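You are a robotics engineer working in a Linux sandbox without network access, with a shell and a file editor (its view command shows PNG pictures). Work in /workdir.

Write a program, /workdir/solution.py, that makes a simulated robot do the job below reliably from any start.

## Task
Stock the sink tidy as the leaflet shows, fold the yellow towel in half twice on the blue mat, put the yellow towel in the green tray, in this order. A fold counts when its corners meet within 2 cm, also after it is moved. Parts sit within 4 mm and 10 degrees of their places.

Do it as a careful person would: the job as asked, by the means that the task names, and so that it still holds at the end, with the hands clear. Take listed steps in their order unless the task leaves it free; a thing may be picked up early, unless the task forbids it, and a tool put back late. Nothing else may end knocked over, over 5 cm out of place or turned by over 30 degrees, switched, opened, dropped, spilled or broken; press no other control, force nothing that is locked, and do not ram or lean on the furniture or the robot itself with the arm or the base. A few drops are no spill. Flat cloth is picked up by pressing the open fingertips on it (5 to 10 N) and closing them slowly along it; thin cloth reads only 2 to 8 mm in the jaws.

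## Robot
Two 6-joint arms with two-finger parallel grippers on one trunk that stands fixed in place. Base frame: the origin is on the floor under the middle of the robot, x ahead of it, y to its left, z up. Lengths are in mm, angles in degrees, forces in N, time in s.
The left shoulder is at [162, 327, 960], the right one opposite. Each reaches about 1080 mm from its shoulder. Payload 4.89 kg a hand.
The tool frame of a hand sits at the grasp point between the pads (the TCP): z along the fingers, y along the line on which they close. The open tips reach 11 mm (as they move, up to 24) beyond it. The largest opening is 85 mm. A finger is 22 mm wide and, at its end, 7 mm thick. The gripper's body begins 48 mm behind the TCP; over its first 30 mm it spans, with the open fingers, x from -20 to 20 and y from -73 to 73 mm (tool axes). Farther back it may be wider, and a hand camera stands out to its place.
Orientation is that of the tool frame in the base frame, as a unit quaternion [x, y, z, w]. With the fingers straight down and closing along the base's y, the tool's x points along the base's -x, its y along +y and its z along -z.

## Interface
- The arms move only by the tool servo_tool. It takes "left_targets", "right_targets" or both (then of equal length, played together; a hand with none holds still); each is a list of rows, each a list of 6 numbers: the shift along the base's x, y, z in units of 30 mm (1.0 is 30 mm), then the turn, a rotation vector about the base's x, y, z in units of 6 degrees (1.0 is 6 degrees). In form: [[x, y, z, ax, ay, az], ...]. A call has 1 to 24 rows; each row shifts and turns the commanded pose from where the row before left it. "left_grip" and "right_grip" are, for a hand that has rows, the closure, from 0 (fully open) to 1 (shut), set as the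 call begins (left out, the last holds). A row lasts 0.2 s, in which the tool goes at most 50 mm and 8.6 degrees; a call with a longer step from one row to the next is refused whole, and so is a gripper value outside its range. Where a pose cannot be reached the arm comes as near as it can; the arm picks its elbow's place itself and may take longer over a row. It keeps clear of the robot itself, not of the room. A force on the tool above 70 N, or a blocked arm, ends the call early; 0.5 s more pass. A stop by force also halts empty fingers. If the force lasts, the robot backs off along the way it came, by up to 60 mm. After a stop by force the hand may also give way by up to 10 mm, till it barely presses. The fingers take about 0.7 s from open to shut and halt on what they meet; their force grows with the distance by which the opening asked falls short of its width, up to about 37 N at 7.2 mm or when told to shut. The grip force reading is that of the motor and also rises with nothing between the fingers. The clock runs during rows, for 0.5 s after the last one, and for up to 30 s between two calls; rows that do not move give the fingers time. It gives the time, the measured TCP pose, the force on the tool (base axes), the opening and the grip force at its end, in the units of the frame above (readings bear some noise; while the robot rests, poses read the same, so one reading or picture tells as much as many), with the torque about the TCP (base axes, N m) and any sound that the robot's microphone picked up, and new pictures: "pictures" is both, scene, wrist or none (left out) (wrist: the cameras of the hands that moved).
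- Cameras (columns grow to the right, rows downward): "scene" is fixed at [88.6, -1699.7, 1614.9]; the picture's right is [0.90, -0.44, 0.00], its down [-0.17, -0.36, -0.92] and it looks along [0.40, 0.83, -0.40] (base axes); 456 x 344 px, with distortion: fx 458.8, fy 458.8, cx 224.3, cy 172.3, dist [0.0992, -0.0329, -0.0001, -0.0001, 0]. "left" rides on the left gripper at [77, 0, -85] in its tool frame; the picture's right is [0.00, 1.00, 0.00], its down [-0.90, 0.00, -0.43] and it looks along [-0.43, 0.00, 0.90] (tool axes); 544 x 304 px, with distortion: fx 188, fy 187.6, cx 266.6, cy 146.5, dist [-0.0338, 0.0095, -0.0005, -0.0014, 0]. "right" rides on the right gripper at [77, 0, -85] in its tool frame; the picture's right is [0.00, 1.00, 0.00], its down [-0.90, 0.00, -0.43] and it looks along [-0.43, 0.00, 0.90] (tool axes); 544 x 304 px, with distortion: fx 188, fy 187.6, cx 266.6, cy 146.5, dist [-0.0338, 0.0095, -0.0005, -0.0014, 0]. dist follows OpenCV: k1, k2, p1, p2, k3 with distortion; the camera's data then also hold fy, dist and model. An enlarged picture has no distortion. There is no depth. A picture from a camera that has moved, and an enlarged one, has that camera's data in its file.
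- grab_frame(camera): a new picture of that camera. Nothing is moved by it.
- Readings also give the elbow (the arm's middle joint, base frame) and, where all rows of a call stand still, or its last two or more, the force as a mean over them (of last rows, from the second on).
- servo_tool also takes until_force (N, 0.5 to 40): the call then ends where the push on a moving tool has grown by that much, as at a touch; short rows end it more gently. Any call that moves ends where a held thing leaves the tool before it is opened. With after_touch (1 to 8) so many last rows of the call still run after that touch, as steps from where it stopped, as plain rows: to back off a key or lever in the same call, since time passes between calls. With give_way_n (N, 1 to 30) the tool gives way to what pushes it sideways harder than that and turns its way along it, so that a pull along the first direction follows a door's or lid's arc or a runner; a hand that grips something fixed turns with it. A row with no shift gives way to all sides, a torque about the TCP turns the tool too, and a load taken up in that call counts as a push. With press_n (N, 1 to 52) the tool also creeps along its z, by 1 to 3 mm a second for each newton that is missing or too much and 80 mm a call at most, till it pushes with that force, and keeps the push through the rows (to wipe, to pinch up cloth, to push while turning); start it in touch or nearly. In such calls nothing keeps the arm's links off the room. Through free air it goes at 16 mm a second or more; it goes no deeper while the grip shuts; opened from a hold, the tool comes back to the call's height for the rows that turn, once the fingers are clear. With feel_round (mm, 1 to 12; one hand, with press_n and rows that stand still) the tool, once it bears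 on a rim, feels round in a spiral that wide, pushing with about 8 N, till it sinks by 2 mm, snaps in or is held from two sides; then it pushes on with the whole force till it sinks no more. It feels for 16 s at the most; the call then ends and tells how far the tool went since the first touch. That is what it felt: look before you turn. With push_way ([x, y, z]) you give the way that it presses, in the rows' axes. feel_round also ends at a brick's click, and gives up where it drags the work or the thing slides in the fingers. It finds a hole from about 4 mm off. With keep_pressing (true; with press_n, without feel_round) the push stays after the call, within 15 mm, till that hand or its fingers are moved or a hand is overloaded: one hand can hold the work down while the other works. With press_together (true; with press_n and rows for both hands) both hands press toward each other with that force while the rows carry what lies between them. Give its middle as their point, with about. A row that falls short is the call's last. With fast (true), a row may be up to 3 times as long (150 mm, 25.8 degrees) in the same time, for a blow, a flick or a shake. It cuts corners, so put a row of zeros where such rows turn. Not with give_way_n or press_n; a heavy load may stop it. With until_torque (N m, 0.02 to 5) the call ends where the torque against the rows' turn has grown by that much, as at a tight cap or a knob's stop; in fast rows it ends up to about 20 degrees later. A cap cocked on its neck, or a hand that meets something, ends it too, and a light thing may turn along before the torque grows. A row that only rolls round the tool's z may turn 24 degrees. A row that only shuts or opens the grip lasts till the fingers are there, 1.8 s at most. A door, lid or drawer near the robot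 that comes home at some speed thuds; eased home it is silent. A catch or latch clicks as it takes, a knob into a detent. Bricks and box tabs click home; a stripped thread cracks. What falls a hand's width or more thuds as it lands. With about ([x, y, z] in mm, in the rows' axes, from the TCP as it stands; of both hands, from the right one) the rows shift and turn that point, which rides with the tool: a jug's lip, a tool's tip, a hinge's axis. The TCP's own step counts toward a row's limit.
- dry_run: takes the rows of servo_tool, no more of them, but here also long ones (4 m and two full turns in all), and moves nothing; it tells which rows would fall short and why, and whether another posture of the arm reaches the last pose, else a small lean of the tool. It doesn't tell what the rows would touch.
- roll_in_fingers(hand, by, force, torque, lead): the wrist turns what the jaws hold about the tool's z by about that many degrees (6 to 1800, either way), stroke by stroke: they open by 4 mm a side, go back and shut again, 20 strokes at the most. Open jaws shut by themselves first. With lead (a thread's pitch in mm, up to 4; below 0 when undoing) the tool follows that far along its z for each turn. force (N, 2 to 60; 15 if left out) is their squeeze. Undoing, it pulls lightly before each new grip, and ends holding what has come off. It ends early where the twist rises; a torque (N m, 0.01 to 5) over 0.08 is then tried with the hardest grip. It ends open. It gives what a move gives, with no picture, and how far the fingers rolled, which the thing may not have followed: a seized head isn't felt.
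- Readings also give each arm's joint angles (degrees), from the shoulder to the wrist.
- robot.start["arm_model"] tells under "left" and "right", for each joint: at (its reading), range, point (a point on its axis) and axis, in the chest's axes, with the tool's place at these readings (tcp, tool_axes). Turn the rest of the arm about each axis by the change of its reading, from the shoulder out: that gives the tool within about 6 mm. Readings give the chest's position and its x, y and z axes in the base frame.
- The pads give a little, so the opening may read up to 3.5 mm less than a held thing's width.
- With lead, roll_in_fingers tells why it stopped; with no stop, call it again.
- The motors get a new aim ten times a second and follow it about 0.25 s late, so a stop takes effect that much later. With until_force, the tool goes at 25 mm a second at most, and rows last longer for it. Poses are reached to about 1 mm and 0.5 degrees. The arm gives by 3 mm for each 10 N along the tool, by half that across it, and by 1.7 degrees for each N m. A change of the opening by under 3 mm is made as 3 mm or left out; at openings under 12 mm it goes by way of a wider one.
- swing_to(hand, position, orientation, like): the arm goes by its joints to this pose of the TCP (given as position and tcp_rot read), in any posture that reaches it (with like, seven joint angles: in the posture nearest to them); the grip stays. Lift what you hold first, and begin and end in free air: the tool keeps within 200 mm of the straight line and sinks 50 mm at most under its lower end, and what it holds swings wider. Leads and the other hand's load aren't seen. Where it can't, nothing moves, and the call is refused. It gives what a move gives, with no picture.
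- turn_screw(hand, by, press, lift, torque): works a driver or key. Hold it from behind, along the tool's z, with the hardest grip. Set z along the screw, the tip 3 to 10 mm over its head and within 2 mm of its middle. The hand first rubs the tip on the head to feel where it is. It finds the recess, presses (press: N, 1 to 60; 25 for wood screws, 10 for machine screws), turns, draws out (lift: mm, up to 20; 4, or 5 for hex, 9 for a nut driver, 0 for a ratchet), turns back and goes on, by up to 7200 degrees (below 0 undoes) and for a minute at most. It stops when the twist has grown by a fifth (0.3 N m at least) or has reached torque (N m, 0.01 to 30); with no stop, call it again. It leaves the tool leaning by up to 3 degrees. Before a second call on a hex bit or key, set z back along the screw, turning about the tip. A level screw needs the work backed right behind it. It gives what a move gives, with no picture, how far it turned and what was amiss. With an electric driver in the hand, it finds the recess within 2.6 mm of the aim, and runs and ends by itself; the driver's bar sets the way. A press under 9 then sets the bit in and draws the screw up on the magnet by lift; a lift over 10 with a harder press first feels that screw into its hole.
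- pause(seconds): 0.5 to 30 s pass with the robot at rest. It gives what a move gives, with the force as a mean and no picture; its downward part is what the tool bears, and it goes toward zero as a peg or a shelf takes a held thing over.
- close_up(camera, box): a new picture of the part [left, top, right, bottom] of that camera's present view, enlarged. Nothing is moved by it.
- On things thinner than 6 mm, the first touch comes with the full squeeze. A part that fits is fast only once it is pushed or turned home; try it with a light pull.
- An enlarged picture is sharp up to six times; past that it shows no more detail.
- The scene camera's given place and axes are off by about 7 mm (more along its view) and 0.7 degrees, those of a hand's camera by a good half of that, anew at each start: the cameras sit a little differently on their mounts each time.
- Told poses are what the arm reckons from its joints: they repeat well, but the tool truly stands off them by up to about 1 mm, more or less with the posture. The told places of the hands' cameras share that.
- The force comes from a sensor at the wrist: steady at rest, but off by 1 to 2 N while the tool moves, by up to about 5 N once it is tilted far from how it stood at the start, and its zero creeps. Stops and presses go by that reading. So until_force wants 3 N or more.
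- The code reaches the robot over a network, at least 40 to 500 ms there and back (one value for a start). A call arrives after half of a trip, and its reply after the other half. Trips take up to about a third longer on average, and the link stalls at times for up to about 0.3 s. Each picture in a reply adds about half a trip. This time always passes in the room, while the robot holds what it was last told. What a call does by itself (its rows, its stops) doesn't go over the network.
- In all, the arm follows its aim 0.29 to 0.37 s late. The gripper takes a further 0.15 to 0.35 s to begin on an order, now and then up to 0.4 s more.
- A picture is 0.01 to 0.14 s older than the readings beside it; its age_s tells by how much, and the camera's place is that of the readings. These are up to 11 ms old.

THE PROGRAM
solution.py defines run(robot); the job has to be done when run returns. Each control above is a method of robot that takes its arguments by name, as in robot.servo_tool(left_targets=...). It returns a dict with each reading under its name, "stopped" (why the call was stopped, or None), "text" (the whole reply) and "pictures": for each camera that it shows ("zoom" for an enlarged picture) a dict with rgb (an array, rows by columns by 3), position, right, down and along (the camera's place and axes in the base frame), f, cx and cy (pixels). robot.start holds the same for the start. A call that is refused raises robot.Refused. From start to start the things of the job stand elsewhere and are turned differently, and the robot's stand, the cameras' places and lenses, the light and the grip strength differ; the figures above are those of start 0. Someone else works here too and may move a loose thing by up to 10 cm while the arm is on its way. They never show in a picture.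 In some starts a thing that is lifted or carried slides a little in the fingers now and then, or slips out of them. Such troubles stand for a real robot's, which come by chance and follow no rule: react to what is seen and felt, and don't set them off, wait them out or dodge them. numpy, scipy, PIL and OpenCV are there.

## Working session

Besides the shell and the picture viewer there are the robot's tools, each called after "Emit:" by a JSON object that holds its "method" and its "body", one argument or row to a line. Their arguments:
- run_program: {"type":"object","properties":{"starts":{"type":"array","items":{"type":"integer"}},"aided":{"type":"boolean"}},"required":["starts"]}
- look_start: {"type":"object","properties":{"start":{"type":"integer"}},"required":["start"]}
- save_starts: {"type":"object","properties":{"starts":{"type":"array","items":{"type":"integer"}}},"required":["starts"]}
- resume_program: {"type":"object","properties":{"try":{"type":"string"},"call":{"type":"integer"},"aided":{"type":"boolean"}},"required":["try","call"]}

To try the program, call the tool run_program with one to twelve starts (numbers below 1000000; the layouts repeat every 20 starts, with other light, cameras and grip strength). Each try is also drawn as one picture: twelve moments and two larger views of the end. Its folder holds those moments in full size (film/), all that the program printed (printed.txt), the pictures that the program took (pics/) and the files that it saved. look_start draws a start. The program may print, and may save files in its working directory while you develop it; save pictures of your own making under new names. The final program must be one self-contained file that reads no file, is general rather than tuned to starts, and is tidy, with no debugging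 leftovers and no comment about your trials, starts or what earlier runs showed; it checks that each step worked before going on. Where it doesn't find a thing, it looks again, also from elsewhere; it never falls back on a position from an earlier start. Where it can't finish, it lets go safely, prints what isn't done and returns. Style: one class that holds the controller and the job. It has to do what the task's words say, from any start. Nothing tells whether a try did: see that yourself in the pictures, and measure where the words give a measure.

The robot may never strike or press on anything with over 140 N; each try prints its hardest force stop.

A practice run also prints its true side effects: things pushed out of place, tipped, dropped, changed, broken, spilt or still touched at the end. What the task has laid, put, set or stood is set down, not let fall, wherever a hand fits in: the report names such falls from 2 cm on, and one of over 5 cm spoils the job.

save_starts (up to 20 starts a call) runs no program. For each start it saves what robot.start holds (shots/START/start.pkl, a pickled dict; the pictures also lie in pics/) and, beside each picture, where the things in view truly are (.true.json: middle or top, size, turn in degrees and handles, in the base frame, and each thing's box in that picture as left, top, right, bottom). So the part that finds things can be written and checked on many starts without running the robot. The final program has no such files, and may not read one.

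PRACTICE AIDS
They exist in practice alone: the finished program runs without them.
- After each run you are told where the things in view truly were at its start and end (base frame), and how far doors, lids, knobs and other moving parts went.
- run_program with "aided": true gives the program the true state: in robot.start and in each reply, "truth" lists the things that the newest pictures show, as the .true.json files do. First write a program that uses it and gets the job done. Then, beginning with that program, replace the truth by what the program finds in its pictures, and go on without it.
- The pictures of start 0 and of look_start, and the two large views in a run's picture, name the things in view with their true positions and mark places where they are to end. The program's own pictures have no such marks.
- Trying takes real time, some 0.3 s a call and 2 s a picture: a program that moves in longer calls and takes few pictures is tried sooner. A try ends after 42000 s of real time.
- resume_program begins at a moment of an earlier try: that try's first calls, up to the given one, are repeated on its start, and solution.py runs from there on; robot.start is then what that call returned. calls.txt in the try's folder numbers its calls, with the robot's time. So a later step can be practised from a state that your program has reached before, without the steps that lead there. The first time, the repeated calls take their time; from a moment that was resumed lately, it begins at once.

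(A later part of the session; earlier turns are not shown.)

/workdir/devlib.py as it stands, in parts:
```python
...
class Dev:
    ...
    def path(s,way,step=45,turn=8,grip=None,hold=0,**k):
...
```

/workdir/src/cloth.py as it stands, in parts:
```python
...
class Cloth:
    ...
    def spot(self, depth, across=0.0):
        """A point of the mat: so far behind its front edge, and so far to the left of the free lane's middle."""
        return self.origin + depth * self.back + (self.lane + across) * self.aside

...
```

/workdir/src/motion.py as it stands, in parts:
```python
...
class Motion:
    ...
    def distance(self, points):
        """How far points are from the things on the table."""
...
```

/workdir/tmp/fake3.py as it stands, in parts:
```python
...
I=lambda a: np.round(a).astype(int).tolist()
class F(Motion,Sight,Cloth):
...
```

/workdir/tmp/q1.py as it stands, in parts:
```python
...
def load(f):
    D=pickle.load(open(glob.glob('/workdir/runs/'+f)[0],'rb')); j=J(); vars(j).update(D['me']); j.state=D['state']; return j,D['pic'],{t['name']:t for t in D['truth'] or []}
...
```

```bash
cd /workdir && cat src/motion.py; cat tmp/pk.py
```

```text
import numpy as np
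from scipy.spatial.transform import Rotation as Rot

HANDS = ("left", "right")
SIDE = {"left": 1, "right": -1}
OTHER = {"left": "right", "right": "left"}
TABLE = 740.0
TIP = 24.0
DOWN = Rot.from_quat([0, 1, 0, 0])
STILL = [[0.0] * 6]
UP = np.array([0.0, 0.0, 1.0])


class Trouble(Exception):
    """A step did not go as planned."""


class Motion:
    # A pose is [x, y, z, yaw, lean x, lean y]: the place of the shut fingertips, the turn of the hand about
    # the vertical, and the angles by which the fingers point away from straight down.

    @staticmethod
    def heading(angle):
        return np.array([np.cos(np.radians(angle)), np.sin(np.radians(angle))])

    @staticmethod
    def bearing(v):
        return float(np.degrees(np.arctan2(v[1], v[0])))

    @staticmethod
    def unit(v):
        return np.asarray(v, float) / np.linalg.norm(v)

    @staticmethod
    def left_of(way):
        return np.array([-way[1], way[0]])

    @staticmethod
    def pose(xy, z, yaw=0.0, lean=(0.0, 0.0)):
        return np.array([xy[0], xy[1], z, yaw, lean[0], lean[1]], float)

    @staticmethod
    def rotation(q):
        q = np.asarray(q)
        zero = np.zeros_like(q[..., 3])
        lean = Rot.from_rotvec(np.stack([q[..., 5], -q[..., 4], zero], -1), degrees=True)
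        return lean * Rot.from_rotvec(np.stack([zero, zero, q[..., 3]], -1), degrees=True) * DOWN

    def where(self, hand):
        rot = Rot.from_quat(self.state[hand + "_tcp_rot"])
        z = rot.apply(UP)
        lean = z[:2] / max(1e-9, np.hypot(*z[:2])) * np.degrees(np.arccos(np.clip(-z[2], -1, 1)))
        yaw = (self.rotation([0, 0, 0, 0, *lean]) * DOWN.inv()).inv() * rot * DOWN.inv()
        joints = self.state[hand + "_joint angles"]
        rough = (joints[6] - joints[0]) * SIDE[hand]
        yaw = rough + (yaw.as_rotvec(degrees=True)[2] - rough + 180) % 360 - 180
        return np.r_[self.state[hand + "_position"] + TIP * z, yaw, lean]

    def arm(self, hand, poses, gap):
        """Balls (centres, radii) that cover the arm at each pose, and how far it is from full stretch."""
        poses = np.atleast_2d(poses)
        axes = self.rotation(poses).as_matrix()
        z, side = axes[:, :, 2], SIDE[hand]
        tcp = poses[:, :3] - TIP * z
        base = np.array([60.0, 420.0 * side, 960.0])
        wrist = tcp - 242 * z
        reach = np.maximum(np.hypot(*(wrist - base)[:, :2].T), 140)
        turn = np.arctan2(*(wrist - base)[:, 1::-1].T) + side * np.arcsin(134 / reach)
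        ahead = np.c_[np.cos(turn), np.sin(turn), 0 * turn]
        across = np.cross(UP, ahead)
        inward = -side * across
        link = np.cross(z, across)
        link /= np.linalg.norm(link, axis=1)[:, None]
        joint = wrist - 100 * link - 134 * inward
        span = np.linalg.norm(joint - base, axis=1)
        along = (joint - base) / span[:, None]
        short = np.clip(span, 60, 816)
        part = (425 ** 2 - 392 ** 2 + short ** 2) / (2 * short)
        elbow = base + along * part[:, None] + np.cross(along, across) * np.sqrt(np.maximum(425 ** 2 - part ** 2, 0))[:, None]
        half = gap / 2
        body = [(0, s * y, back, r) for s in (1, -1) for y, back, r in
                ((half + 5, 5, 12), (half + 9, -20, 14), (half * 0.55 + 28, -52, 21), (32, -80, 21))]
        body += [(0, 0, -85, 34), (0, 0, -120, 40), (0, 0, -160, 42), (0, 0, -200, 42), (0, 0, -242, 44),
                 (0, 0, -265, 42), (77, 0, -95, 27), (50, 0, -115, 22)]
        body = np.array(body, float)
        balls = [tcp[:, None] + np.einsum("nij,kj->nki", axes, body[:, :3])]
        radii = list(body[:, 3])
        for start, end, count, radius in ((wrist - 120 * link, wrist - 40 * link, 3, 43),
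                                          (joint - 15 * inward, joint + 90 * inward, 3, 43),
                                          (joint, elbow, 9, 44), (elbow, elbow + 140 * inward, 3, 62),
                                          (elbow + 138 * inward, base + 138 * inward, 7, 56)):
            balls.append(start[:, None] + (end - start)[:, None] * np.linspace(0, 1, count)[:, None])
            radii += [radius] * count
        twist = np.abs(poses[:, 3] - np.degrees(turn))
        return np.concatenate(balls, 1), np.array(radii), np.minimum(817 - span, 3 * (175 - twist))

    def room(self, hand, poses, gap):
        """The least distance, at each pose, of the arm from the room's things, and from the end of its reach."""
        balls, radii, slack = self.arm(hand, poses, gap)
        balls, radii = balls[:, :-10], radii[:-10]
        free = (balls[:, :, 2] - radii - TABLE)[:, [2, 3, *range(6, len(radii))]].min(1)
        return np.minimum(free, (self.distance(balls) - radii).min(1)), slack

    def distance(self, points):
        """How far points are from the things on the table."""
        least = np.full(points.shape[:-1], 999.0)
        for centre, angle, size, top in self.blocks.values():
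            c, s = self.heading(angle)
            d = points[..., :2] - centre
            out = np.stack([np.abs(d @ [c, s]) - size[0] / 2, np.abs(d @ [-s, c]) - size[1] / 2, points[..., 2] - top], -1)
            least = np.minimum(least, np.linalg.norm(np.maximum(out, 0), axis=-1) + np.minimum(out.max(-1), 0))
        return least

    def apart(self, left, right, gap):
        """The least distance between the arms for each pair of poses."""
        a, radii, _ = self.arm("left", left, gap)
        b = self.arm("right", right, gap)[0]
        square = (a * a).sum(-1)[:, :, None] + (b * b).sum(-1)[:, None] - 2 * a @ b.transpose(0, 2, 1)
        return (np.sqrt(np.maximum(square, 0)) - radii[:, None] - radii).min((1, 2))

    def servo(self, **order):
        self.state.update(self.robot.servo_tool(**order))
        return self.state

    def spread(self, ways, step, turn=8.2):
        """The poses, row by row, that lead the hands through their waypoints together."""
        rows = {hand: [self.where(hand)] for hand in ways}
        for goals in zip(*ways.values()):
            count = 1.0
            for hand, goal in zip(ways, goals):
                fine = np.linspace(rows[hand][-1], goal, 9)
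                rots = self.rotation(fine)
                shifts = np.linalg.norm(np.diff(fine[:, :3] - TIP * rots.apply(UP), axis=0), axis=1)
                angles = np.degrees((rots[1:] * rots[:-1].inv()).magnitude())
                count = max(count, 8 * shifts.max() / step, 8 * angles.max() / turn)
            count = int(np.ceil(count))
            for hand, goal in zip(ways, goals):
                rows[hand] += list(np.linspace(rows[hand][-1], goal, count + 1)[1:])
        return {hand: np.array(poses) for hand, poses in rows.items()}

    def move(self, ways, step=46, gap=None, rest=0, **options):
        """Leads each hand through its waypoints. Returns why the move was stopped, or None. It goes on where the
        robot only takes something to have left the fingers: the opening tells that better."""
        plan = self.spread(ways, step)
        while True:
            count = len(plan[next(iter(ways))]) - 1
            size = int(np.ceil((count + rest) / np.ceil((count + rest) / 24)))
            order = {} if gap is None else {hand + "_grip": max(0.0, 1 - gap / 85) for hand in ways}
            for hand, poses in plan.items():
                rots = self.rotation(poses)
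                shifts = np.diff(poses[:, :3] - TIP * rots.apply(UP), axis=0) / 30
                turns = (rots[1:] * rots[:-1].inv()).as_rotvec(degrees=True) / 6
                order[hand + "_targets"] = (np.c_[shifts, turns].tolist() + STILL * rest)[:size]
            stopped = self.servo(**order, **options)["stopped"]
            if stopped and "left the tool" in stopped:
                row = np.argmin(sum(np.linalg.norm(poses[:size + 1] - self.where(hand), axis=1) for hand, poses in plan.items()))
                plan = self.spread({hand: poses[min(row + 1, count):] for hand, poses in plan.items()}, step + 1)
            elif stopped:
                return stopped
            elif size < count:
                plan = {hand: poses[size:] for hand, poses in plan.items()}
            else:
                return "fell short" if max(np.linalg.norm((self.where(hand) - ways[hand][-1])[:3]) for hand in ways) > 15 else None

    def options(self, hand, q, way=None, gap=0.0, flip=False):
        """The best poses, with their costs, that lean a pose (along `way`, if one is given) or turn it by half turns
        till it is in reach and clear."""
        outward = self.unit(q[:2] - [60, 420 * SIDE[hand]])
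        way, tilts = (outward, (0, -12, 12, -24, 24)) if way is None else (way, 0)
        lean, tilt, turn = (a.ravel() for a in np.meshgrid(np.arange(-36.0, 64, 4), tilts, np.arange(-360, 361, 180) if flip else 0))
        poses = q + np.c_[np.zeros((len(lean), 3)), turn, np.outer(lean, way) + np.outer(tilt, self.left_of(way))]
        free, slack = self.room(hand, poses, gap)
        cost = np.abs(lean) + 1.3 * np.abs(tilt) + 4 * np.maximum(0, 13 - slack) + 4 * np.maximum(0, 14 - free)
        cost += flip * (np.abs(poses[:, 3]) + np.abs(poses[:, 3] - self.where(hand)[3])) / 30
        poses[:, :2] -= np.outer(np.clip(6 - slack, 0, 40), outward)
        best = np.argsort(cost)[:24]
        return poses[best], cost[best]

    def fit(self, wishes, gap=0.0, flip=False):
        """For {hand: (pose, way to lean)}: the best poses that also keep the arms apart."""
        (left, first), (right, second) = (self.options(hand, *wishes[hand], gap, flip) if hand in wishes else
                                          (self.where(hand)[None], np.zeros(1)) for hand in HANDS)
        i, j = np.indices((len(left), len(right))).reshape(2, -1)
        k = np.argmin(first[i] + second[j] + 2 * np.maximum(0, [[10], [22]] - self.apart(left[i], right[j], gap)).sum(0))
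        return {hand: q for hand, q in zip(HANDS, (left[i[k]], right[j[k]])) if hand in wishes}

    def follow(self, wishes, **options):
        """Moves through a list of wishes as fit takes them."""
        steps = [self.fit(wish, options.get("gap") or 0.0) for wish in wishes]
        return self.move({hand: [step[hand] for step in steps] for hand in steps[0]}, **options)

    def travel(self, hand, goal, gap, least=0.0):
        """Takes an empty hand to a pose: over the things on the table, clear of the other arm and no lower than `least`."""
        now, other = self.where(hand), self.where(OTHER[hand])
        home = self.unit([60, 420 * SIDE[hand]] - (now + goal)[:2] / 2)
        bow = np.array([0, 0.8, 1, 0.8, 0])
        plans = []
        for rise, wide in sorted(np.ndindex(10, 3), key=sum):
            z = max(least, min(now[2], goal[2])) + 35 * rise
            sloping = np.linspace(max(z, now[2]), max(z, goal[2]), 5)
            for heights in (sloping, sloping + 40 * bow, z):
                over = np.linspace(now, goal, 5) + 90 * wide * np.outer(bow, [*home, 0, 0, 0, 0])
                over[:, 2] = heights
                over = [q if slack > 8 else self.options(hand, q, None, gap)[0][0] for q, slack in zip(over, self.arm(hand, over, gap)[2])]
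                way = np.array([now, *over, goal])
                poses = np.linspace(way[:-1], way[1:], 10, axis=1).reshape(-1, 6)
                free, slack = self.room(hand, poses[10:-10], gap)
                pair = (poses, other[None]) if hand == "left" else (other[None], poses)
                fault = max(0, 12 - free.min()) + max(0, 10 - self.apart(*pair, gap)[1:-1].min()) + max(0, 2 - slack.min())
                plans.append((40 * fault + np.linalg.norm(np.diff(way[:, :3], axis=0), axis=1).sum(), way))
            if min(cost for cost, _ in plans) < np.abs(goal - now)[:3].sum() + 70 * (rise + wide):
                break
        way = min(plans, key=lambda plan: plan[0])[1]
        bends = np.abs(np.diff(way, 2, axis=0)).max(1) > 1e-6
        way = [q for q, before, bend in zip(way[1:], way, [*bends, True]) if bend and np.abs(q - before).max() > 1]
        self.must(self.move({hand: way or [goal]}, gap=gap, rest=1))

    @staticmethod
    def must(stopped):
        if stopped and "left the tool" not in stopped:
            raise Trouble("a move ended early: " + stopped)

    def park(self, hand):
        """Takes an empty hand out of the way; first the other one, if that has come over to its side."""
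        rests = {arm: self.pose((430, 470 * SIDE[arm]), 1090) for arm in HANDS}
        if np.linalg.norm((self.where(hand) - rests[hand])[:3]) > 30:
            for arm in (OTHER[hand], hand) if self.where(OTHER[hand])[1] * SIDE[hand] > 100 else (hand,):
                self.travel(arm, rests[arm], self.state[arm + "_finger_gap"])

    def jaws(self, hands, gap, rows=1):
        order = {hand + "_targets": STILL * rows for hand in hands}
        self.servo(**order, **{hand + "_grip": max(0.0, 1 - gap / 85) for hand in hands})
# pk.py cols height glob... : montage of pkl/png pictures (wrist pictures turned upright)
import sys,cv2,glob,pickle,numpy as np
cols,h=int(sys.argv[1]),int(sys.argv[2]); T=[]; w=int(h*1.5)
for g in sys.argv[3:]:
    for f in sorted(glob.glob('/workdir/runs/'+g)):
        im=cv2.imread(f) if f.endswith('png') else pickle.load(open(f,'rb'))['pic']['rgb'][::-1,::-1,::-1]
        k=min(w/im.shape[1],h/im.shape[0]); im=cv2.resize(im,(int(im.shape[1]*k),int(im.shape[0]*k)),interpolation=cv2.INTER_AREA)
        im=np.pad(im,((0,h-im.shape[0]),(0,w-im.shape[1]),(0,0))).copy(); p=f.split('/')
        cv2.putText(im,p[3].replace('_start','/')+' '+p[-1][:-4],(3,12),0,.42,(255,255,255),1); T.append(im)
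T+=[0*T[0]]*(-len(T)%cols); cv2.imwrite('/workdir/tmp/m.png',np.vstack([np.hstack(T[i:i+cols]) for i in range(0,len(T),cols)]))
```

```bash
cd /workdir && python3 tmp/pk.py 3 340 '064_start354/03[78]*' '064_start355/03[345]*' '064_start355/03[67]*' '064_start351/044*' '064_start351/040*'
```

```text
(no output)
```

View /workdir/tmp/m.png

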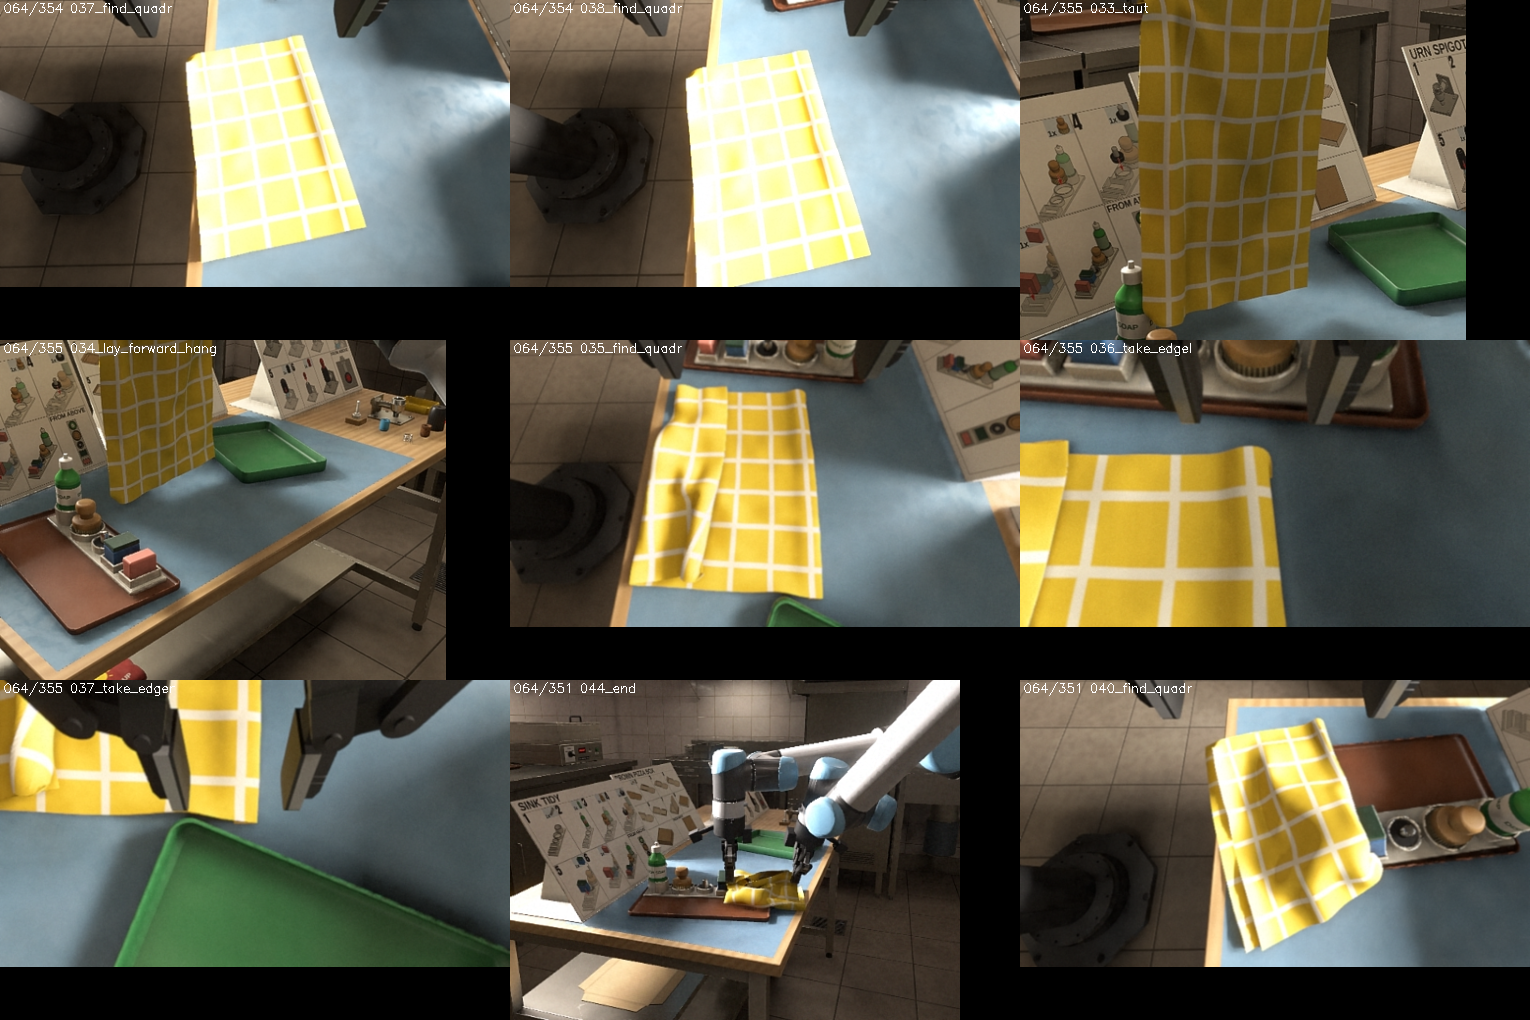

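```bash
cd /workdir && cat tmp/q1.py; cat tmp/fake3.py; cat src/sight.py | sed -n 1,352p
```

```text
import sys,pickle,glob; sys.path[:0]=['/workdir','/workdir/src']
from dev6 import *
class J(Motion,Sight,Tidy,Cloth): pass
def load(f):
    D=pickle.load(open(glob.glob('/workdir/runs/'+f)[0],'rb')); j=J(); vars(j).update(D['me']); j.state=D['state']; return j,D['pic'],{t['name']:t for t in D['truth'] or []}
if __name__=='__main__':
    j,p,T=load(sys.argv[1]); print(j.mounts,p['position'],p['f'],p['rgb'].shape,j.lane,j.spot(0))
    m=j.spot(60,20); t=j.top_view(p,m,240); im=(t*[255,80,255]).astype(np.uint8).copy()
    for c in T['yellow towel']['own_corners']: cv2.circle(im,tuple((np.array(c[:2])-m+240).astype(int)),3,(255,255,255),1)
    cv2.imwrite('/workdir/tmp/m.png',im)
# kinematic check of the cloth pipeline
import sys; sys.path[:0]=['/workdir','/workdir/src']
from cloth import *
import pickle,os
LAY=pickle.load(open('/workdir/tmp/layouts.pkl','rb'))
I=lambda a: np.round(a).astype(int).tolist()
class F(Motion,Sight,Cloth):
    def __init__(s,n,var=0):
        L=s.L=LAY[n]; s.var=var; short=n in(3,6,18); t=L['white sink tidy']; c=np.array(t['centre'][:2]); side=-s.heading(t['yaw']); g=L['linen tray']
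        s.C=np.array(L['yellow towel']['own_corners'])
        s.back=np.array([0,1.]) if short else np.array([1.,0]); s.aside=np.array([-s.back[1],s.back[0]]); s.origin=np.array([715,-230.]) if short else np.array([620,L['yellow towel']['centre'][1]+13])
        s.blocks={'brown tray':(c+side*50,t['yaw'],(190,330),752),'tidy':(c,t['yaw'],(64,282),766),'soap':(c-s.heading(t['yaw']+90)*88,t['yaw'],(48,80),793),'brush':(c+s.heading(t['yaw']+90)*46,t['yaw'],(47,47),812),'bottle':(c+s.heading(t['yaw']+90)*110,t['yaw'],(46,46),880),'green tray':(np.array(g['top'][:2]),g['yaw']+90,(272,207),768)}
        for k,(d,h) in enumerate(((425,60),(450,120),(480,190),(510,270))): s.blocks[k]=(s.origin+s.back*(d+150),s.bearing(s.back),(300,1200),TABLE+h)
        s.Q={h:s.pose((430,470*SIDE[h]),1090) for h in HANDS}; s.state={h+k:v for h in HANDS for k,v in (('_finger_gap',3),('_grasp_force',30),('_ft_force',[0,0,0]),('_wrist_torque',[0,0,0]))}; s.mounts={h:(0,1) for h in HANDS}; s.bad=[]; s.t=0; s.nc=0; s.no=0; s.all=[]
    def where(s,h): return s.Q[h].copy()
    def servo(s,**k):
        s.t+=0.8+0.2*max(len(v) for v in k.values() if isinstance(v,list))
        for h in HANDS:
            if h+'_targets' in k:
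                r=np.sum(k[h+'_targets'],0); s.Q[h]=s.Q[h]+[*(r[:3]*30+TIP*np.radians(6)*np.array([-r[4],r[3],0])),0,-r[4]*6,r[3]*6]
                s.state[h+'_ft_force']=[0,0,10*('press_n' in k)]
        return {'stopped':None}
    def move(s,ways,step=46,gap=None,rest=0,until_force=None,**k):
        if until_force: ways={h:[s.Q[h]+(w[0]-s.Q[h])*.55] for h,w in ways.items()}
        P=s.spread(ways,step); n=len(next(iter(P.values()))); g=gap if gap is not None else 4 if sys._getframe(2).f_code.co_name=='glide' else 30; s.t+=0.2*(n+rest)+0.6
        w=[(h[0],I([x.min() for x in s.room(h,P[h],g)])) for h in P]; ap=s.apart(*[P[h] if h in P else np.repeat(s.where(h)[None],n,0) for h in HANDS],g).min()
        f=sys._getframe(1); who=[]
        while f.f_code.co_name not in('fold_towel','<module>'): who.append(f.f_code.co_name); f=f.f_back
        why=[]
        for h in P:
            B,R,_=s.arm(h,P[h],g); keep=s.blocks
            for k in keep:
                s.blocks={k:keep[k]}; d=(s.distance(B[:,:-10])-R[:-10]).min(0)
                if d.min()<3: why.append((h[0],k,int(d.argmin())))
            s.blocks=keep
        rec=('/'.join(who[::-1][-3:]),{h[0]:I(ways[h][-1]) for h in ways},[x[1] for x in w],round(ap),why); s.all.append(rec)
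        if (min(min(x[1]) for x in w)<3 and not(who[0]=='scoop' and not why and w[0][1][1]>3)) or ap<5: s.bad.append(rec)
        for h in ways: s.Q[h]=np.array(ways[h][-1]); s.state[h+'_ft_force']=[0,0,0]
    def look(s,*a,**k): return None
    def calibrate(s,h): pass
    variant=eval(os.environ.get('V','0,56'))
    def snap(s,*a): return (0,0),1
    def lies_at(s,*a): return False
    def look_down(s,*a): return None
    def find_corners(s,p,m,half):
        b=s.bearing(s.back); return [(1.7,np.r_[s.C[1,:2],b+161,b+249])]
    def tips_of(s,*a): return [(s.C[0,:2],s.bearing(s.back)+4,60)] 
    def shove(s,hand,a,b):
        super().shove(hand,a,b); c,n=s.heading(-int(os.environ.get('R',4))); u=s.unit(b-a); s.P=(s.P-a-17*u)@np.array([[c,n],[-n,c]])+b+3*u
    def find_lane(s,*a):
        super().find_lane(*a); s.lanes=getattr(s,'lanes',[])+[I(s.spot(140))]
    def plan_carry(s,*a):
        r=super().plan_carry(*a); s.plan=(I(r[1]),round(s.bearing(r[2])),r[3]); return r

    def sight_tail(s,tail,way): return {h:p+way for h,p in tail.items()},0
    def find_outlines(s,hand,m,reach,whole=0):
        f=sys._getframe(2); who=f.f_code.co_name; s.no+=1
        box=lambda lo,hi,r,l: np.array([s.spot(*p) for p in ((lo,r),(lo,l),(hi,l),(hi,r))])
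        if who=='flatten':
            s.nc+=1; s.P=box(0,225,-145,145) if s.nc>1 or not s.var else box(0,225,-145,115)
            if s.nc==2: s.P=box(70,300,-145,145)
        elif who=='jut_out' and f.f_locals['_']==0 if who=='jut_out' and isinstance(f.f_locals.get('_'),int) else False:
            c,n=s.heading(SLANT); s.P=np.array([s.spot(*p) for p in np.array([(0,-145),(0,145*(f.f_locals['side']>0)),(200,145*(f.f_locals['side']>0)),(200,-145)])@np.array([[c,n],[-n,c]])+[BRINK-JUT+145*n,0]])
        elif who!='jut_out': s.P=box(0,200,0,140)
        r=s.lines(s.P[[0,1,2,3,0]],pitch=1)[0]
        if who=='jut_out': s.clear=getattr(s,'clear',[])+[round(s.distance(np.c_[r,np.full(len(r),742)]).min())]
        return [r]

    pass

    def find_end(s,hand,near,*a): return near,0

    def find_tip(s,hand,near,way,reach=40,chord=22):
        if chord==30: return s.tips_of()[0]
        d,a,f=[(110,-80,60),(160,-90,95),(70,-50,20),(150,-55,130)][s.var]
        return (s.spot(d,a),s.bearing(s.back)+f,90) if reach in(82,25) else (near,0,90)
    def find_tray(s,hand): s.look_over(hand,s.blocks['green tray'][0],280)
if __name__=='__main__':
  for a in sys.argv[1:]:
    n,var=map(int,(a+':0').split(':')[:2]); d=F(n,var); d.fold_towel(); d.put_in_tray()
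    strip=np.array([[*d.spot(x,y),0] for x in range(0,301,25) for y in (-145,145)])
    if 1: print(a,'lane',d.lanes,'free',round(d.distance(strip).min()),'t',round(d.t),d.clear,d.plan)
    for b in (d.all if a.endswith(':v') else d.bad): print('    ',*b)
import itertools
import cv2
from motion import *

# Colours as the hand cameras show them; several for one name cover shade and glare.
COLOURS = {
    "mat": [(105, 122, 130), (110, 140, 165), (62, 72, 72), (200, 220, 232)],
    "brown": [(108, 63, 43), (48, 27, 19), (165, 100, 72), (130, 92, 80)],
    "white": [(165, 146, 122), (95, 85, 72), (190, 184, 175), (205, 187, 160)],
    "wood": [(180, 128, 74), (120, 82, 46), (240, 190, 125)],
    "yellow": [(185, 145, 28), (110, 82, 10), (250, 222, 75)],
    "green": [(58, 115, 52), (28, 52, 18), (100, 150, 95)],
    "moss": [(56, 79, 59), (32, 46, 35), (100, 125, 100)],
    "blue": [(50, 75, 115), (28, 36, 55)],
    "pink": [(240, 150, 128), (165, 92, 78), (254, 195, 172), (225, 180, 168), (250, 208, 186)],
    "glare": [(254, 246, 224), (254, 228, 205), (245, 242, 235)],
    "black": [(34, 30, 28), (58, 56, 56)],
}
# The parts in the leaflet's order: colours, the ratio of width to length if it is a block, the profile
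# (height, radius or half length), the height of the fingertips and the width in the grip, its socket's
# place along the tidy and rim height, and by how much rounded edges make the socket seem too near.
PARTS = {
    "bottle": (("green",), None, [(2, 22), (38, 22), (68, 22), (86, 22), (104, 11), (120, 11), (120, 3), (128, 3)], 62, 44, 109.6, 37, 0.8),
    "brush": (("wood",), None, [(0, 24.5), (22, 24.5), (23.5, 26), (30, 25), (33, 11), (43, 13), (49, 16.5), (61, 16)], 19, 49, 46.3, 21, 0.4),
    "stopper": (("black",), None, [(1, 15.5), (10, 18), (10, 7), (32, 7)], 18, 14, -12.1, 21, 0.6),
    "block": (("moss",), 2 / 3, [(0, 24), (34, 24), (42, 24)], 14.5, 48, -64.0, 22, 2.1),
    "soap": (("pink", "glare"), 1 / 2, [(2, 23.5), (38, 23.5)], 19, 48, -115.0, 22, 1.2),
}
FINGER = (77, 70, 63)
FOOT = TABLE + 4
SEAT = FOOT + 7


class Sight:
    @staticmethod
    def project(picture, points):
        """The pixels at which a picture shows points."""
        seen = (np.asarray(points, float) - picture["position"]) @ np.c_[picture["right"], picture["down"], picture["along"]]
        depth = np.maximum(seen[..., 2], 1.0)
        x, y = seen[..., 0] / depth, seen[..., 1] / depth
        if picture.get("dist") is not None:
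            k1, k2, p1, p2, k3 = picture["dist"]
            r2 = np.minimum(x * x + y * y, 4.0)
            gain = 1 + r2 * (k1 + r2 * (k2 + r2 * k3))
            x, y = x * gain + 2 * p1 * x * y + p2 * (r2 + 2 * x * x), y * gain + p1 * (r2 + 2 * y * y) + 2 * p2 * x * y
        return np.stack([picture["f"] * x + picture["cx"], picture.get("fy", picture["f"]) * y + picture["cy"]], -1)

    @staticmethod
    def sample(image, pixels, border=cv2.BORDER_CONSTANT):
        """An image's values at an array (rows, columns, 2) of pixels."""
        return cv2.remap(image, np.clip(pixels, -9999, 9999).astype(np.float32), None, cv2.INTER_LINEAR, borderMode=border)

    @staticmethod
    def lines(*strokes, pitch=2.0):
        """Points along strokes (lists of corners), and the stroke's direction at each."""
        points, ways = [], []
        for stroke in strokes:
            stroke = np.asarray(stroke, float)
            for a, b in zip(stroke, stroke[1:]):
                length = max(np.linalg.norm(b - a), 1e-6)
                count = max(1, round(length / pitch))
                points += list(a + np.outer((np.arange(count) + 0.5) / count, b - a))
                ways += [(b - a) / length] * count
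        return np.array(points), np.array(ways)

    @staticmethod
    def placed(points, places):
        """A thing's own points in the base frame, for each of its places [x, y, yaw]."""
        places = np.atleast_2d(places)
        c, s = np.cos(np.radians(places[:, 2:3])), np.sin(np.radians(places[:, 2:3]))
        x, y, z = np.asarray(points, float).T
        return np.stack([places[:, :1] + c * x - s * y, places[:, 1:2] + s * x + c * y, 0 * c + z], -1)

    def contrast(self, picture, outline, put, tries, blur):
        """How well an outline (points, directions) lies on a picture's edges, seen with a blur of so many mm.
        put(points, tries) places the points for each row of parameters."""
        points, ways = outline
        pixels = self.project(picture, put(points, tries))
        middle = tries[[len(tries) // 2]]
        along = self.project(picture, put(points + ways, middle))[0] - self.project(picture, put(points, middle))[0]
        lengths = np.maximum(np.linalg.norm(along, axis=1), 1e-6)
        reach = max(1.0, blur * np.median(lengths))
        normals = reach * along[:, ::-1] * [1, -1] / lengths[:, None]
        soft = cv2.GaussianBlur(np.log(picture["rgb"].astype(np.float32) + 12), (0, 0), max(0.8, reach / 2))
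        a, b = (self.sample(soft, pixels + side * normals, cv2.BORDER_REPLICATE) for side in (1, -1))
        return ((np.sqrt(np.linalg.norm(a - b, axis=-1) + 0.03) - 0.33) * self.sample(picture["clear"], pixels)).mean(1)

    def snap(self, picture, outline, put, start, spans):
        """The parameters within about `spans` of `start` that lay an outline best on the edges, and its contrast."""
        steps = [np.linspace(-span, span, 7) if span else [0.0] for span in spans]
        grid = np.stack(np.meshgrid(*steps), -1).reshape(-1, len(spans))
        best = np.array(start, float)
        for shrink in 0.5 ** np.arange(int(np.log2(spans[0] / 0.2)) + 1):
            tries = best + grid * shrink
            scores = self.contrast(picture, outline, put, tries, spans[0] * shrink / 4)
            best = tries[np.argmax(scores)]
        return best, scores.max()

    def calibrate(self, hand):
        """Finds how the camera sits off its given place by where it shows the pads of the open fingers."""
        rot, tcp = self.tool(hand)
        inner = self.state[hand + "_finger_gap"] / 2 + 0.2
        strokes = []
        for y, thick in ((inner, 6.15), (-inner, -6.15)):
            strokes += [[(-11.35, y, -22), (-11.35, y, 4)], [(-5, y, 10.8), (5, y, 10.8)],
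                        [(11.35, y + thick, -22), (11.35, y + thick, 4)]]
            strokes += [[(10, y + 0.25 * thick, 8.15), (10, y + 0.85 * thick, 8.15)]] * 5
        outline = self.lines(*strokes, pitch=1.0)
        picture = self.look(hand, rot.apply([(15, 58, 20), (15, -58, 20), (0, 0, -45)]) + tcp, raw=True)

        def put(points, tries):
            seen = rot.apply(points) + tcp - picture["position"] - rot.apply(tries[:, :3])[:, None]
            return picture["position"] + seen - np.radians(tries[:, 3, None, None]) * np.cross(picture["along"], seen)

        roughs = [self.snap(picture, outline, put, np.zeros(4), (span, span, span, 0))[0] for span in (3, 6, 11)]
        fits = [self.snap(picture, outline, put, rough, (2, 2, 2, 1)) for rough in roughs]
        self.mounts[hand] = max(self.mounts[hand], *fits, key=lambda mount: mount[1] - np.linalg.norm(mount[0]) / 200)

    def tool(self, hand):
        return Rot.from_quat(self.state[hand + "_tcp_rot"]), np.array(self.state[hand + "_position"])

    def look(self, hand, points=None, raw=False):
        """A picture of that hand's camera, enlarged to show the points, with the camera's true place."""
        rot, tcp = self.tool(hand)
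        if points is None:
            picture = self.robot.grab_frame(camera=hand)["pictures"][hand]
        else:
            lens = self.robot.start["pictures"][hand]
            then = Rot.from_quat(self.robot.start[hand + "_tcp_rot"]) * rot.inv()
            pixels = self.project(lens, then.apply(np.asarray(points) - tcp) + self.robot.start[hand + "_position"])
            limit = lens["rgb"].shape[1::-1]
            low = np.clip(pixels.min(0) - 4, 0, np.subtract(limit, 30))
            high = np.clip(pixels.max(0) + 4, low + 30, limit)
            picture = self.robot.close_up(camera=hand, box=[int(v) for v in (*low, *high)])["pictures"]["zoom"]
        mount = np.zeros(4) if raw else self.mounts[hand][0]
        roll = Rot.from_rotvec(np.multiply(picture["along"], mount[3]), degrees=True)
        picture = dict(picture, position=picture["position"] + rot.apply(mount[:3]), hand=hand,
                       right=roll.apply(picture["right"]), down=roll.apply(picture["down"]),
                       clear=np.ones(picture["rgb"].shape[:2], np.float32))
        half = self.state[hand + "_finger_gap"] / 2
        tip = TIP + 1 - 13 * (half / 42.5) ** 2
        finger = [(12, half - 1, half + 8, tip), (14, half - 1, half + 19, tip - 12), (22, half - 1, half + 45, -45)]
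        for side, levels in () if raw else ((1, finger), (-1, finger), (1, [(25, -85, 85, -38), (25, -85, 85, -65)])):
            corners = [(i * x, side * y, z) for x, *ys, z in levels for y in ys for i in (1, -1)]
            self.hide(picture, rot.apply(corners) + tcp)
        return picture

    def hide(self, picture, corners):
        """Marks the part of a picture that a body with these corners covers."""
        cv2.fillConvexPoly(picture["clear"], cv2.convexHull(self.project(picture, corners).astype(np.int32)), 0.0)

    @staticmethod
    def shares(rgb):
        """For each colour's name, how surely each pixel has it."""
        def features(colour):
            level = np.log(np.asarray(colour, np.float32) + 10)
            return np.stack([1.5 * (level[..., 0] - level[..., 1]), level[..., 2] - level[..., 1], 0.25 * level.mean(-1)], -1)

        seen = features(cv2.GaussianBlur(rgb, (0, 0), 0.8))
        off = np.array([np.min([((seen - features(c)) ** 2).sum(-1) for c in shades], 0) for shades in COLOURS.values()])
        weights = np.exp(-(off - off.min(0)) / 0.008)
        return dict(zip(COLOURS, (weights / weights.sum(0)).astype(np.float32)))

    def tint(self, picture, names):
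        if "shares" not in picture:
            picture["shares"] = self.shares(picture["rgb"] * self.gains[picture["hand"]])
        return picture["clear"] * sum(picture["shares"][name] for name in names)

    def balance(self, picture):
        """Takes a camera's colour cast from how it shows the open fingers, and then more finely from the mat."""
        def match(colour, pixels, most):
            gains = colour / np.median(pixels.reshape(-1, 3) + 0.1, 0)
            self.gains[picture["hand"]] = np.clip(gains / gains.mean(), 1 - most, 1 + most).astype(np.float32)
            picture.pop("shares", None)

        if picture["hand"] not in self.gains:
            rot, tcp = self.tool(picture["hand"])
            pads = [rot.apply([(11.4, side * 45.7, z) for z in range(-20, 5)]) + tcp for side in (1, -1)]
            match(FINGER, self.sample(picture["rgb"], self.project(picture, pads)), 0.035)
        mat = picture["rgb"][self.tint(picture, ["mat"]) > 0.8]
        if len(mat) > 5000:
            match(COLOURS["mat"][0], mat, 0.08)

    @staticmethod
    def ring(z, radius, ratio=None, middle=0.0):
        """The corners of a level circle, or of a rectangle that lies across the x axis."""
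        if ratio:
            return np.array([(middle + i * ratio * radius, j * radius, z) for i, j in ((1, 1), (1, -1), (-1, -1), (-1, 1), (1, 1))])
        angles = np.linspace(0, 2 * np.pi, 25)
        return np.c_[middle + radius * np.cos(angles), radius * np.sin(angles), z + 0 * angles]

    def search(self, picture, colours, inside, outside, near, reach, turns, least=1.0):
        """Places [x, y, yaw] on the mat about `near`, with their scores and the best first, where points `inside`
        show the colours and those `outside` don't. The share `least` of them should be in view."""
        layers = np.dstack([cv2.GaussianBlur(self.tint(picture, colours), (0, 0), 1.5), picture["clear"]])
        steps = np.arange(-reach, reach + 1, 4.0)
        tries = near + np.stack(np.meshgrid(steps, steps, turns), -1).reshape(-1, 3)
        tries = tries[(np.abs((tries[:, :2] - self.origin) @ np.c_[self.back, self.aside] - (205, 0)) < (215, 490)).all(1)]
        a, b = (np.vstack([self.sample(layers, self.project(picture, self.placed(points, some))).mean(1)
                           for some in np.array_split(tries, len(turns))]) for points in (inside, outside))
        scores = a[:, 0] / np.maximum(a[:, 1], least) - b[:, 0] / np.maximum(b[:, 1], 0.2)
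        while True:
            best = tries[np.argmax(scores)]
            yield best, scores.max()
            scores[np.linalg.norm((tries - best)[:, :2], axis=1) < 7 + reach / 10] = -1

    def part_outline(self, name, place, eye, foot):
        """Those edges of a part that are seen from `eye`, in the part's own frame."""
        ratio, profile = PARTS[name][1:3]
        eye = Rot.from_euler("z", -place[2], degrees=True).apply(eye - [*place[:2], 0])
        strokes = [self.ring(foot + z, r, ratio) for z, r in profile]
        if ratio:
            strokes += list(np.stack(strokes, 1)[:4])
        else:
            across = self.unit([eye[1], -eye[0], 0])
            strokes += [[side * r * across + [0, 0, foot + z] for z, r in profile] for side in (1, -1)]
        points, ways = self.lines(*strokes, pitch=2.5)
        rays = points + np.linspace(0.004, 0.6, 120)[:, None, None] * (eye - points)
        x, y, z = np.abs(rays).transpose(2, 0, 1)
        out = np.maximum(x / ratio, y) if ratio else np.hypot(x, y)
        seen = (out > np.interp(z - foot, *np.transpose(profile), right=-1) - 0.3).all(0)
        if foot == SEAT:
            seen &= ~((z < FOOT + PARTS[name][6]) & (out > max(r for _, r in profile) + 1)).any(0)
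        return points[seen], ways[seen]

    def find_part(self, picture, name, near, reach, foot=FOOT):
        """The place [x, y, yaw] of an upright part, or None."""
        colours, ratio, profile = PARTS[name][:3]
        wide = max(r for _, r in profile)
        top = max(z for z, r in profile if r == wide)
        levels = (12, 78) if name == "bottle" else (top,)
        inside = np.vstack([self.ring(foot + z, wide * k, ratio)[:-1:1 if ratio else 3] for z in levels for k in (0.5, 0.85)])
        outside = self.lines(self.ring(foot + top, wide + 9, ratio), pitch=6)[0][::1 if ratio else 2]
        toward = (picture["position"][:2] - near[:2]) @ np.c_[self.heading(near[2]), self.heading(near[2] + 90)]
        outside[outside[:, :2] @ toward > 0, 2] = foot
        turns = np.arange(-80, 91, 10) if ratio and reach > 20 else [0]
        fits = []
        for place, score in itertools.islice(self.search(picture, colours, inside, outside, near, reach, turns), 4):
            for span in (8, 2):
                outline = self.part_outline(name, place, picture["position"], foot)
                place, contrast = self.snap(picture, outline, self.placed, place, (span, span, 1.5 * span if ratio else 0))
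            fits.append((score + 2 * contrast, place))
        merit, place = max(fits, key=lambda fit: fit[0])
        self.merit, self.pl = merit, place  # dev
        return place if merit > 0.7 else None

    def tidy_outline(self):
        strokes = [self.ring(FOOT + 5, 34, 141 / 34)]
        for _, ratio, profile, _, _, middle, rim, _ in PARTS.values():
            wide = max(r for _, r in profile)
            for extra in (1.4, 4.7):
                strokes.append(self.ring(FOOT + rim, wide + extra, ratio and (wide * ratio + extra) / (wide + extra), middle))
        return self.lines(*strokes, pitch=3)

    def find_tidy(self, picture, near):
        """The place [x, y, yaw] of the tidy, with its x towards the bottle's socket, or None."""
        inside = np.array([(x, y, FOOT + 5) for x in np.linspace(-132, 132, 12) for y in (-28, 28)])
        outside = self.lines(self.ring(FOOT + 5, 42, 3.55), pitch=24)[0]
        place, score = next(self.search(picture, ("white", "glare"), inside, outside, near, 150, np.arange(-88, 90, 4), 0.8))
        outline = self.tidy_outline()
        along, across, turn = (a.reshape(-1, 1) for a in np.meshgrid(np.arange(-110, 111, 2), np.arange(-6, 7, 2), [-1.5, 0, 1.5]))
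        shifts = np.c_[along * self.heading(place[2]) + across * self.heading(place[2] + 90), turn]
        fits = []
        for flip in (0, 180):
            tries = place + shifts + [0, 0, flip]
            rough = tries[np.argmax(self.contrast(picture, outline, self.placed, tries, 1.2))]
            fits.append(self.snap(picture, outline, self.placed, rough, (3, 3, 1.5)))
        place, contrast = max(fits, key=lambda fit: fit[1])
        return place if score > 0.3 and contrast > 0.15 else None

    def view(self, hand, spot, height, yaw, gap=85.0):
        """Points a hand's camera at a spot on the table, with the fingertips about so high above it."""
        leans = np.arange(-24.0, 60, 4)[:, None] * self.unit(np.subtract(spot[:2], [60, 420 * SIDE[hand]]))
        poses = np.c_[np.tile([*spot[:2], TABLE + height, yaw], (len(leans), 1)), leans]
        rots = self.rotation(poses)
        eye, ray = rots.apply([77, 0, -109]), rots.apply([-0.258, 0, 0.966])
        poses[:, :2] -= eye[:, :2] + ray[:, :2] * ((height + eye[:, 2]) / np.maximum(-ray[:, 2], 0.3))[:, None]
        free, slack = self.room(hand, poses, gap)
        other = np.tile(self.where(OTHER[hand]), (len(poses), 1))
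        apart = self.apart(*((poses, other) if hand == "left" else (other, poses)), gap)
        cost = np.degrees(np.arccos(-ray[:, 2])) + np.linalg.norm(leans, axis=1)
        cost += 4 * np.maximum(0, 20 - np.min([free, slack, apart], 0))
        self.travel(hand, poses[np.argmin(cost)], gap)

    def survey(self):
        """Looks over the table from high up and maps its colours. Finds the mat and the two trays on it."""
        cell, corner = 4.0, np.array([100.0, -1100.0])
        grid = np.dstack([*np.meshgrid(np.arange(330) * cell + corner[0], np.arange(520) * cell + corner[1]),
                          np.full((520, 330), TABLE)])
        names = (["mat"], ["green", "moss"], ["brown", "pink"])
        total, weight = np.zeros((*grid.shape[:2], len(names) + 1)), np.zeros((*grid.shape[:2], 1))
        self.move({hand: [np.r_[self.where(hand)[:2], 1120, self.where(hand)[3:]]] for hand in HANDS}, gap=85)
        for count, (x, y, lean) in enumerate(((530, -50, -10), (660, -50, 18), (640, 200, 10), (640, -300, 10))):
            self.move({hand: [self.pose((x, y + 250 * SIDE[hand]), 1130, 0, (lean, 0))] for hand in HANDS}, rest=1)
            for hand in HANDS:
                if count == 0:
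                    self.calibrate(hand)
                picture = self.look(hand)
                self.balance(picture)
                layers = np.dstack([self.tint(picture, colours) for colours in names] + [picture["rgb"].mean(-1, np.float32)])
                pixels = self.project(picture, grid)
                share = (self.sample(picture["clear"], pixels) / np.linalg.norm((grid - picture["position"]) / 500, axis=-1) ** 4)[..., None]
                seen = self.sample(layers, pixels)
                seen[..., 1] = np.minimum(seen[..., 1], self.sample(layers, self.project(picture, grid + 26 * UP))[..., 1])
                total += share * seen
                weight += share
            mat, green, brown, light = np.moveaxis(total / np.maximum(weight, 1e-9), -1, 0)
            box = self.patch(self.within_mat(mat > 0.5, grid), grid, 1500, join=True)
            if count == 0 or box is None:
                continue
            middle, angle, (long, wide) = box
            along, across = self.heading(angle), self.heading(angle + 90)
            u, v = (grid[..., :2] - middle) @ along, (grid[..., :2] - middle) @ across
            on_mat = (np.abs(u) < long / 2 + 10) & (np.abs(v) < wide / 2 + 10)
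            trays = [self.patch(cv2.dilate(colour * on_mat, np.ones((2, 2))) > 0.5, grid, 500) for colour in (green, brown)]
            if all(trays):
                break
        else:
            raise Trouble("the mat with its two trays was not found")
        beyond = [light[(np.abs(u) < long / 2) & (np.abs(side * v - wide / 2 - 130) < 80) & (weight[..., 0] > 0)] for side in (1, -1)]
        side = middle @ across if abs(middle @ across) > 400 else np.median(beyond[0]) - np.median(beyond[1])
        self.back = across * np.sign(side)
        self.aside = np.array([-self.back[1], self.back[0]])
        self.origin = middle - self.back * wide / 2
        for k, (depth, height) in enumerate(((425, 60), (450, 120), (480, 190), (510, 270))):
            self.blocks[k] = (self.origin + self.back * (depth + 150), self.bearing(self.back), (300, 1200), TABLE + height)
        self.blocks["green tray"] = (*trays[0], TABLE + 28)
        self.blocks["brown tray"] = (*trays[1], TABLE + 12)

    def within_mat(self, mask, grid):
        """That part of a map's mask which a frame of the mat's size holds most of."""
        edges, best = np.arange(-1800, 1800, 4.0), np.zeros_like(mask)
        for angle in range(180):
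            inside = mask
            for way, size in ((self.heading(angle + 90), 488), (self.heading(angle), 980)):
                run = grid[..., :2] @ way
                start = edges[np.convolve(np.histogram(run[inside], edges)[0], np.ones(size // 4), "valid").argmax()]
                inside = inside & (run >= start) & (run < start + size)
            best = inside if inside.sum() > best.sum() else best
        return best

    @staticmethod
    def patch(mask, grid, least, join=False):
        """The rectangle (middle, direction, size) round a map's largest patch, or round all that are large."""
        mask = cv2.morphologyEx(mask.astype(np.uint8), cv2.MORPH_OPEN, np.ones((3, 3)))
        _, labels, stats, _ = cv2.connectedComponentsWithStats(mask)
        areas = np.r_[0, stats[1:, cv2.CC_STAT_AREA]]
        if areas.max() < least:
            return None
        chosen = areas >= (areas.max() / 20 if join else areas.max())
        middle, size, angle = cv2.minAreaRect(grid[chosen[labels]][:, :2].astype(np.float32))
        return np.array(middle), angle + 90 * (size[1] > size[0]), (max(size), min(size))
```

```bash
cd /workdir && cat > tmp/lanes.py <<'E'
import sys; sys.path[:0]=['/workdir','/workdir/src','/workdir/tmp']
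from fake3 import *
from q1 import load
def free(j,n,y0):
    e=np.arange(-400,400,1.0); j.lane=0; P=np.array([[*j.spot(n,y),0] for y in e]); d=j.distance(P)>0
    k=np.argmin(abs(e-y0)); a=k
    while a>0 and d[a]: a-=1
    b=k
    while b<len(e)-1 and d[b]: b+=1
    return int(e[a]),int(e[b])
for n in range(20):
    j=F(n); y0=(j.C[1,:2]-j.origin)@j.aside-60
    print(n,*['%d..%d'%free(j,d,y0) for d in (20,60,100,150,200,240,280,330,380)])
for s in (351,355):
    j,p,T=load(f'064_start{s}/037*'); print({k:(I(v[0]),round(v[1]),I(v[2]),v[3]) for k,v in j.blocks.items() if isinstance(k,str)},j.origin)
E
python3 tmp/lanes.py
```

```text
0 -400..399 -243..399 -227..217 -207..222 -187..226 -170..230 -154..233 -217..238 -400..242
1 -400..399 -221..399 -210..232 -197..231 -184..230 -173..229 -162..229 -306..228 -400..227
2 -400..399 -139..282 -143..274 -148..264 -154..254 -158..247 -162..239 -400..229 -400..233
3 -400..228 -400..228 -264..228 -239..228 -215..228 -195..228 -176..228 -164..399 -267..399
4 -400..399 -400..222 -204..223 -204..224 -204..225 -204..225 -204..226 -204..227 -400..399
5 -400..399 -250..231 -160..233 -137..236 -160..238 -177..241 -195..243 -218..245 -400..248
6 -400..399 -141..386 -143..223 -146..231 -149..239 -151..246 -153..252 -400..260 -400..268
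7 -400..237 -400..234 -400..232 -218..230 -199..227 -183..225 -168..223 -149..220 -130..399
8 -345..218 -328..218 -311..218 -290..218 -269..218 -252..218 -275..218 -392..219 -400..399
9 -400..399 -272..234 -270..237 -268..242 -267..246 -265..249 -264..253 -368..257 -400..399
10 -270..399 -256..228 -259..230 -264..234 -268..237 -272..240 -275..243 -400..246 -400..250
11 -293..399 -144..210 -125..214 -138..219 -152..224 -163..229 -173..233 -400..238 -400..399
12 -400..263 -400..214 -400..218 -255..222 -153..227 -164..230 -176..234 -190..238 -205..399
13 -296..241 -192..240 -115..238 -134..237 -153..235 -168..233 -184..232 -203..230 -400..399
14 -400..399 -400..389 -249..216 -244..226 -240..238 -237..247 -233..256 -229..268 -392..279
15 -400..247 -400..242 -270..237 -158..231 -100..225 -117..220 -135..215 -157..209 -180..399
16 -400..399 -170..258 -168..220 -165..230 -163..239 -160..247 -158..255 -244..265 -400..274
17 -400..399 -400..217 -400..221 -176..226 -171..231 -168..235 -164..240 -160..245 -173..399
18 -400..399 -400..261 -273..233 -186..236 -197..238 -206..240 -216..242 -227..245 -239..248
19 -400..399 -400..225 -253..224 -247..222 -240..220 -236..219 -231..217 -224..216 -400..399
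{'green tray': ([798, -415], 165, [280, 216], 768.0), 'brown tray': ([834, 157], 6, [341, 191], 752.0), 'tidy': ([828, 82], 4, [282, 64], 766.0), 'tall socket': ([937, 90], 4, [50, 50], 781.0), 'bottle': ([939, 116], 5, [40, 40], 879.0), 'brush': ([874, 87], 4, [47, 47], 812.0), 'stopper': ([816, 83], 5, [32, 32], 783.0), 'block': ([764, 78], 5, [32, 48], 793.0), 'soap': ([713, 74], 4, [24, 47], 789.0)} [ 622.7 -164.9]
{'green tray': ([885, -306], 157, [278, 214], 768.0), 'brown tray': ([808, 278], 180, [336, 188], 752.0), 'tidy': ([804, 207], -7, [282, 64], 766.0), 'tall socket': ([912, 193], -7, [50, 50], 781.0), 'bottle': ([913, 195], -7, [40, 40], 879.0), 'brush': ([850, 202], -7, [47, 47], 812.0), 'stopper': ([791, 209], -7, [32, 32], 783.0), 'block': ([740, 216], -7, [32, 48], 793.0), 'soap': ([690, 222], -7, [24, 47], 789.0)} [619.7 -68. ]
```

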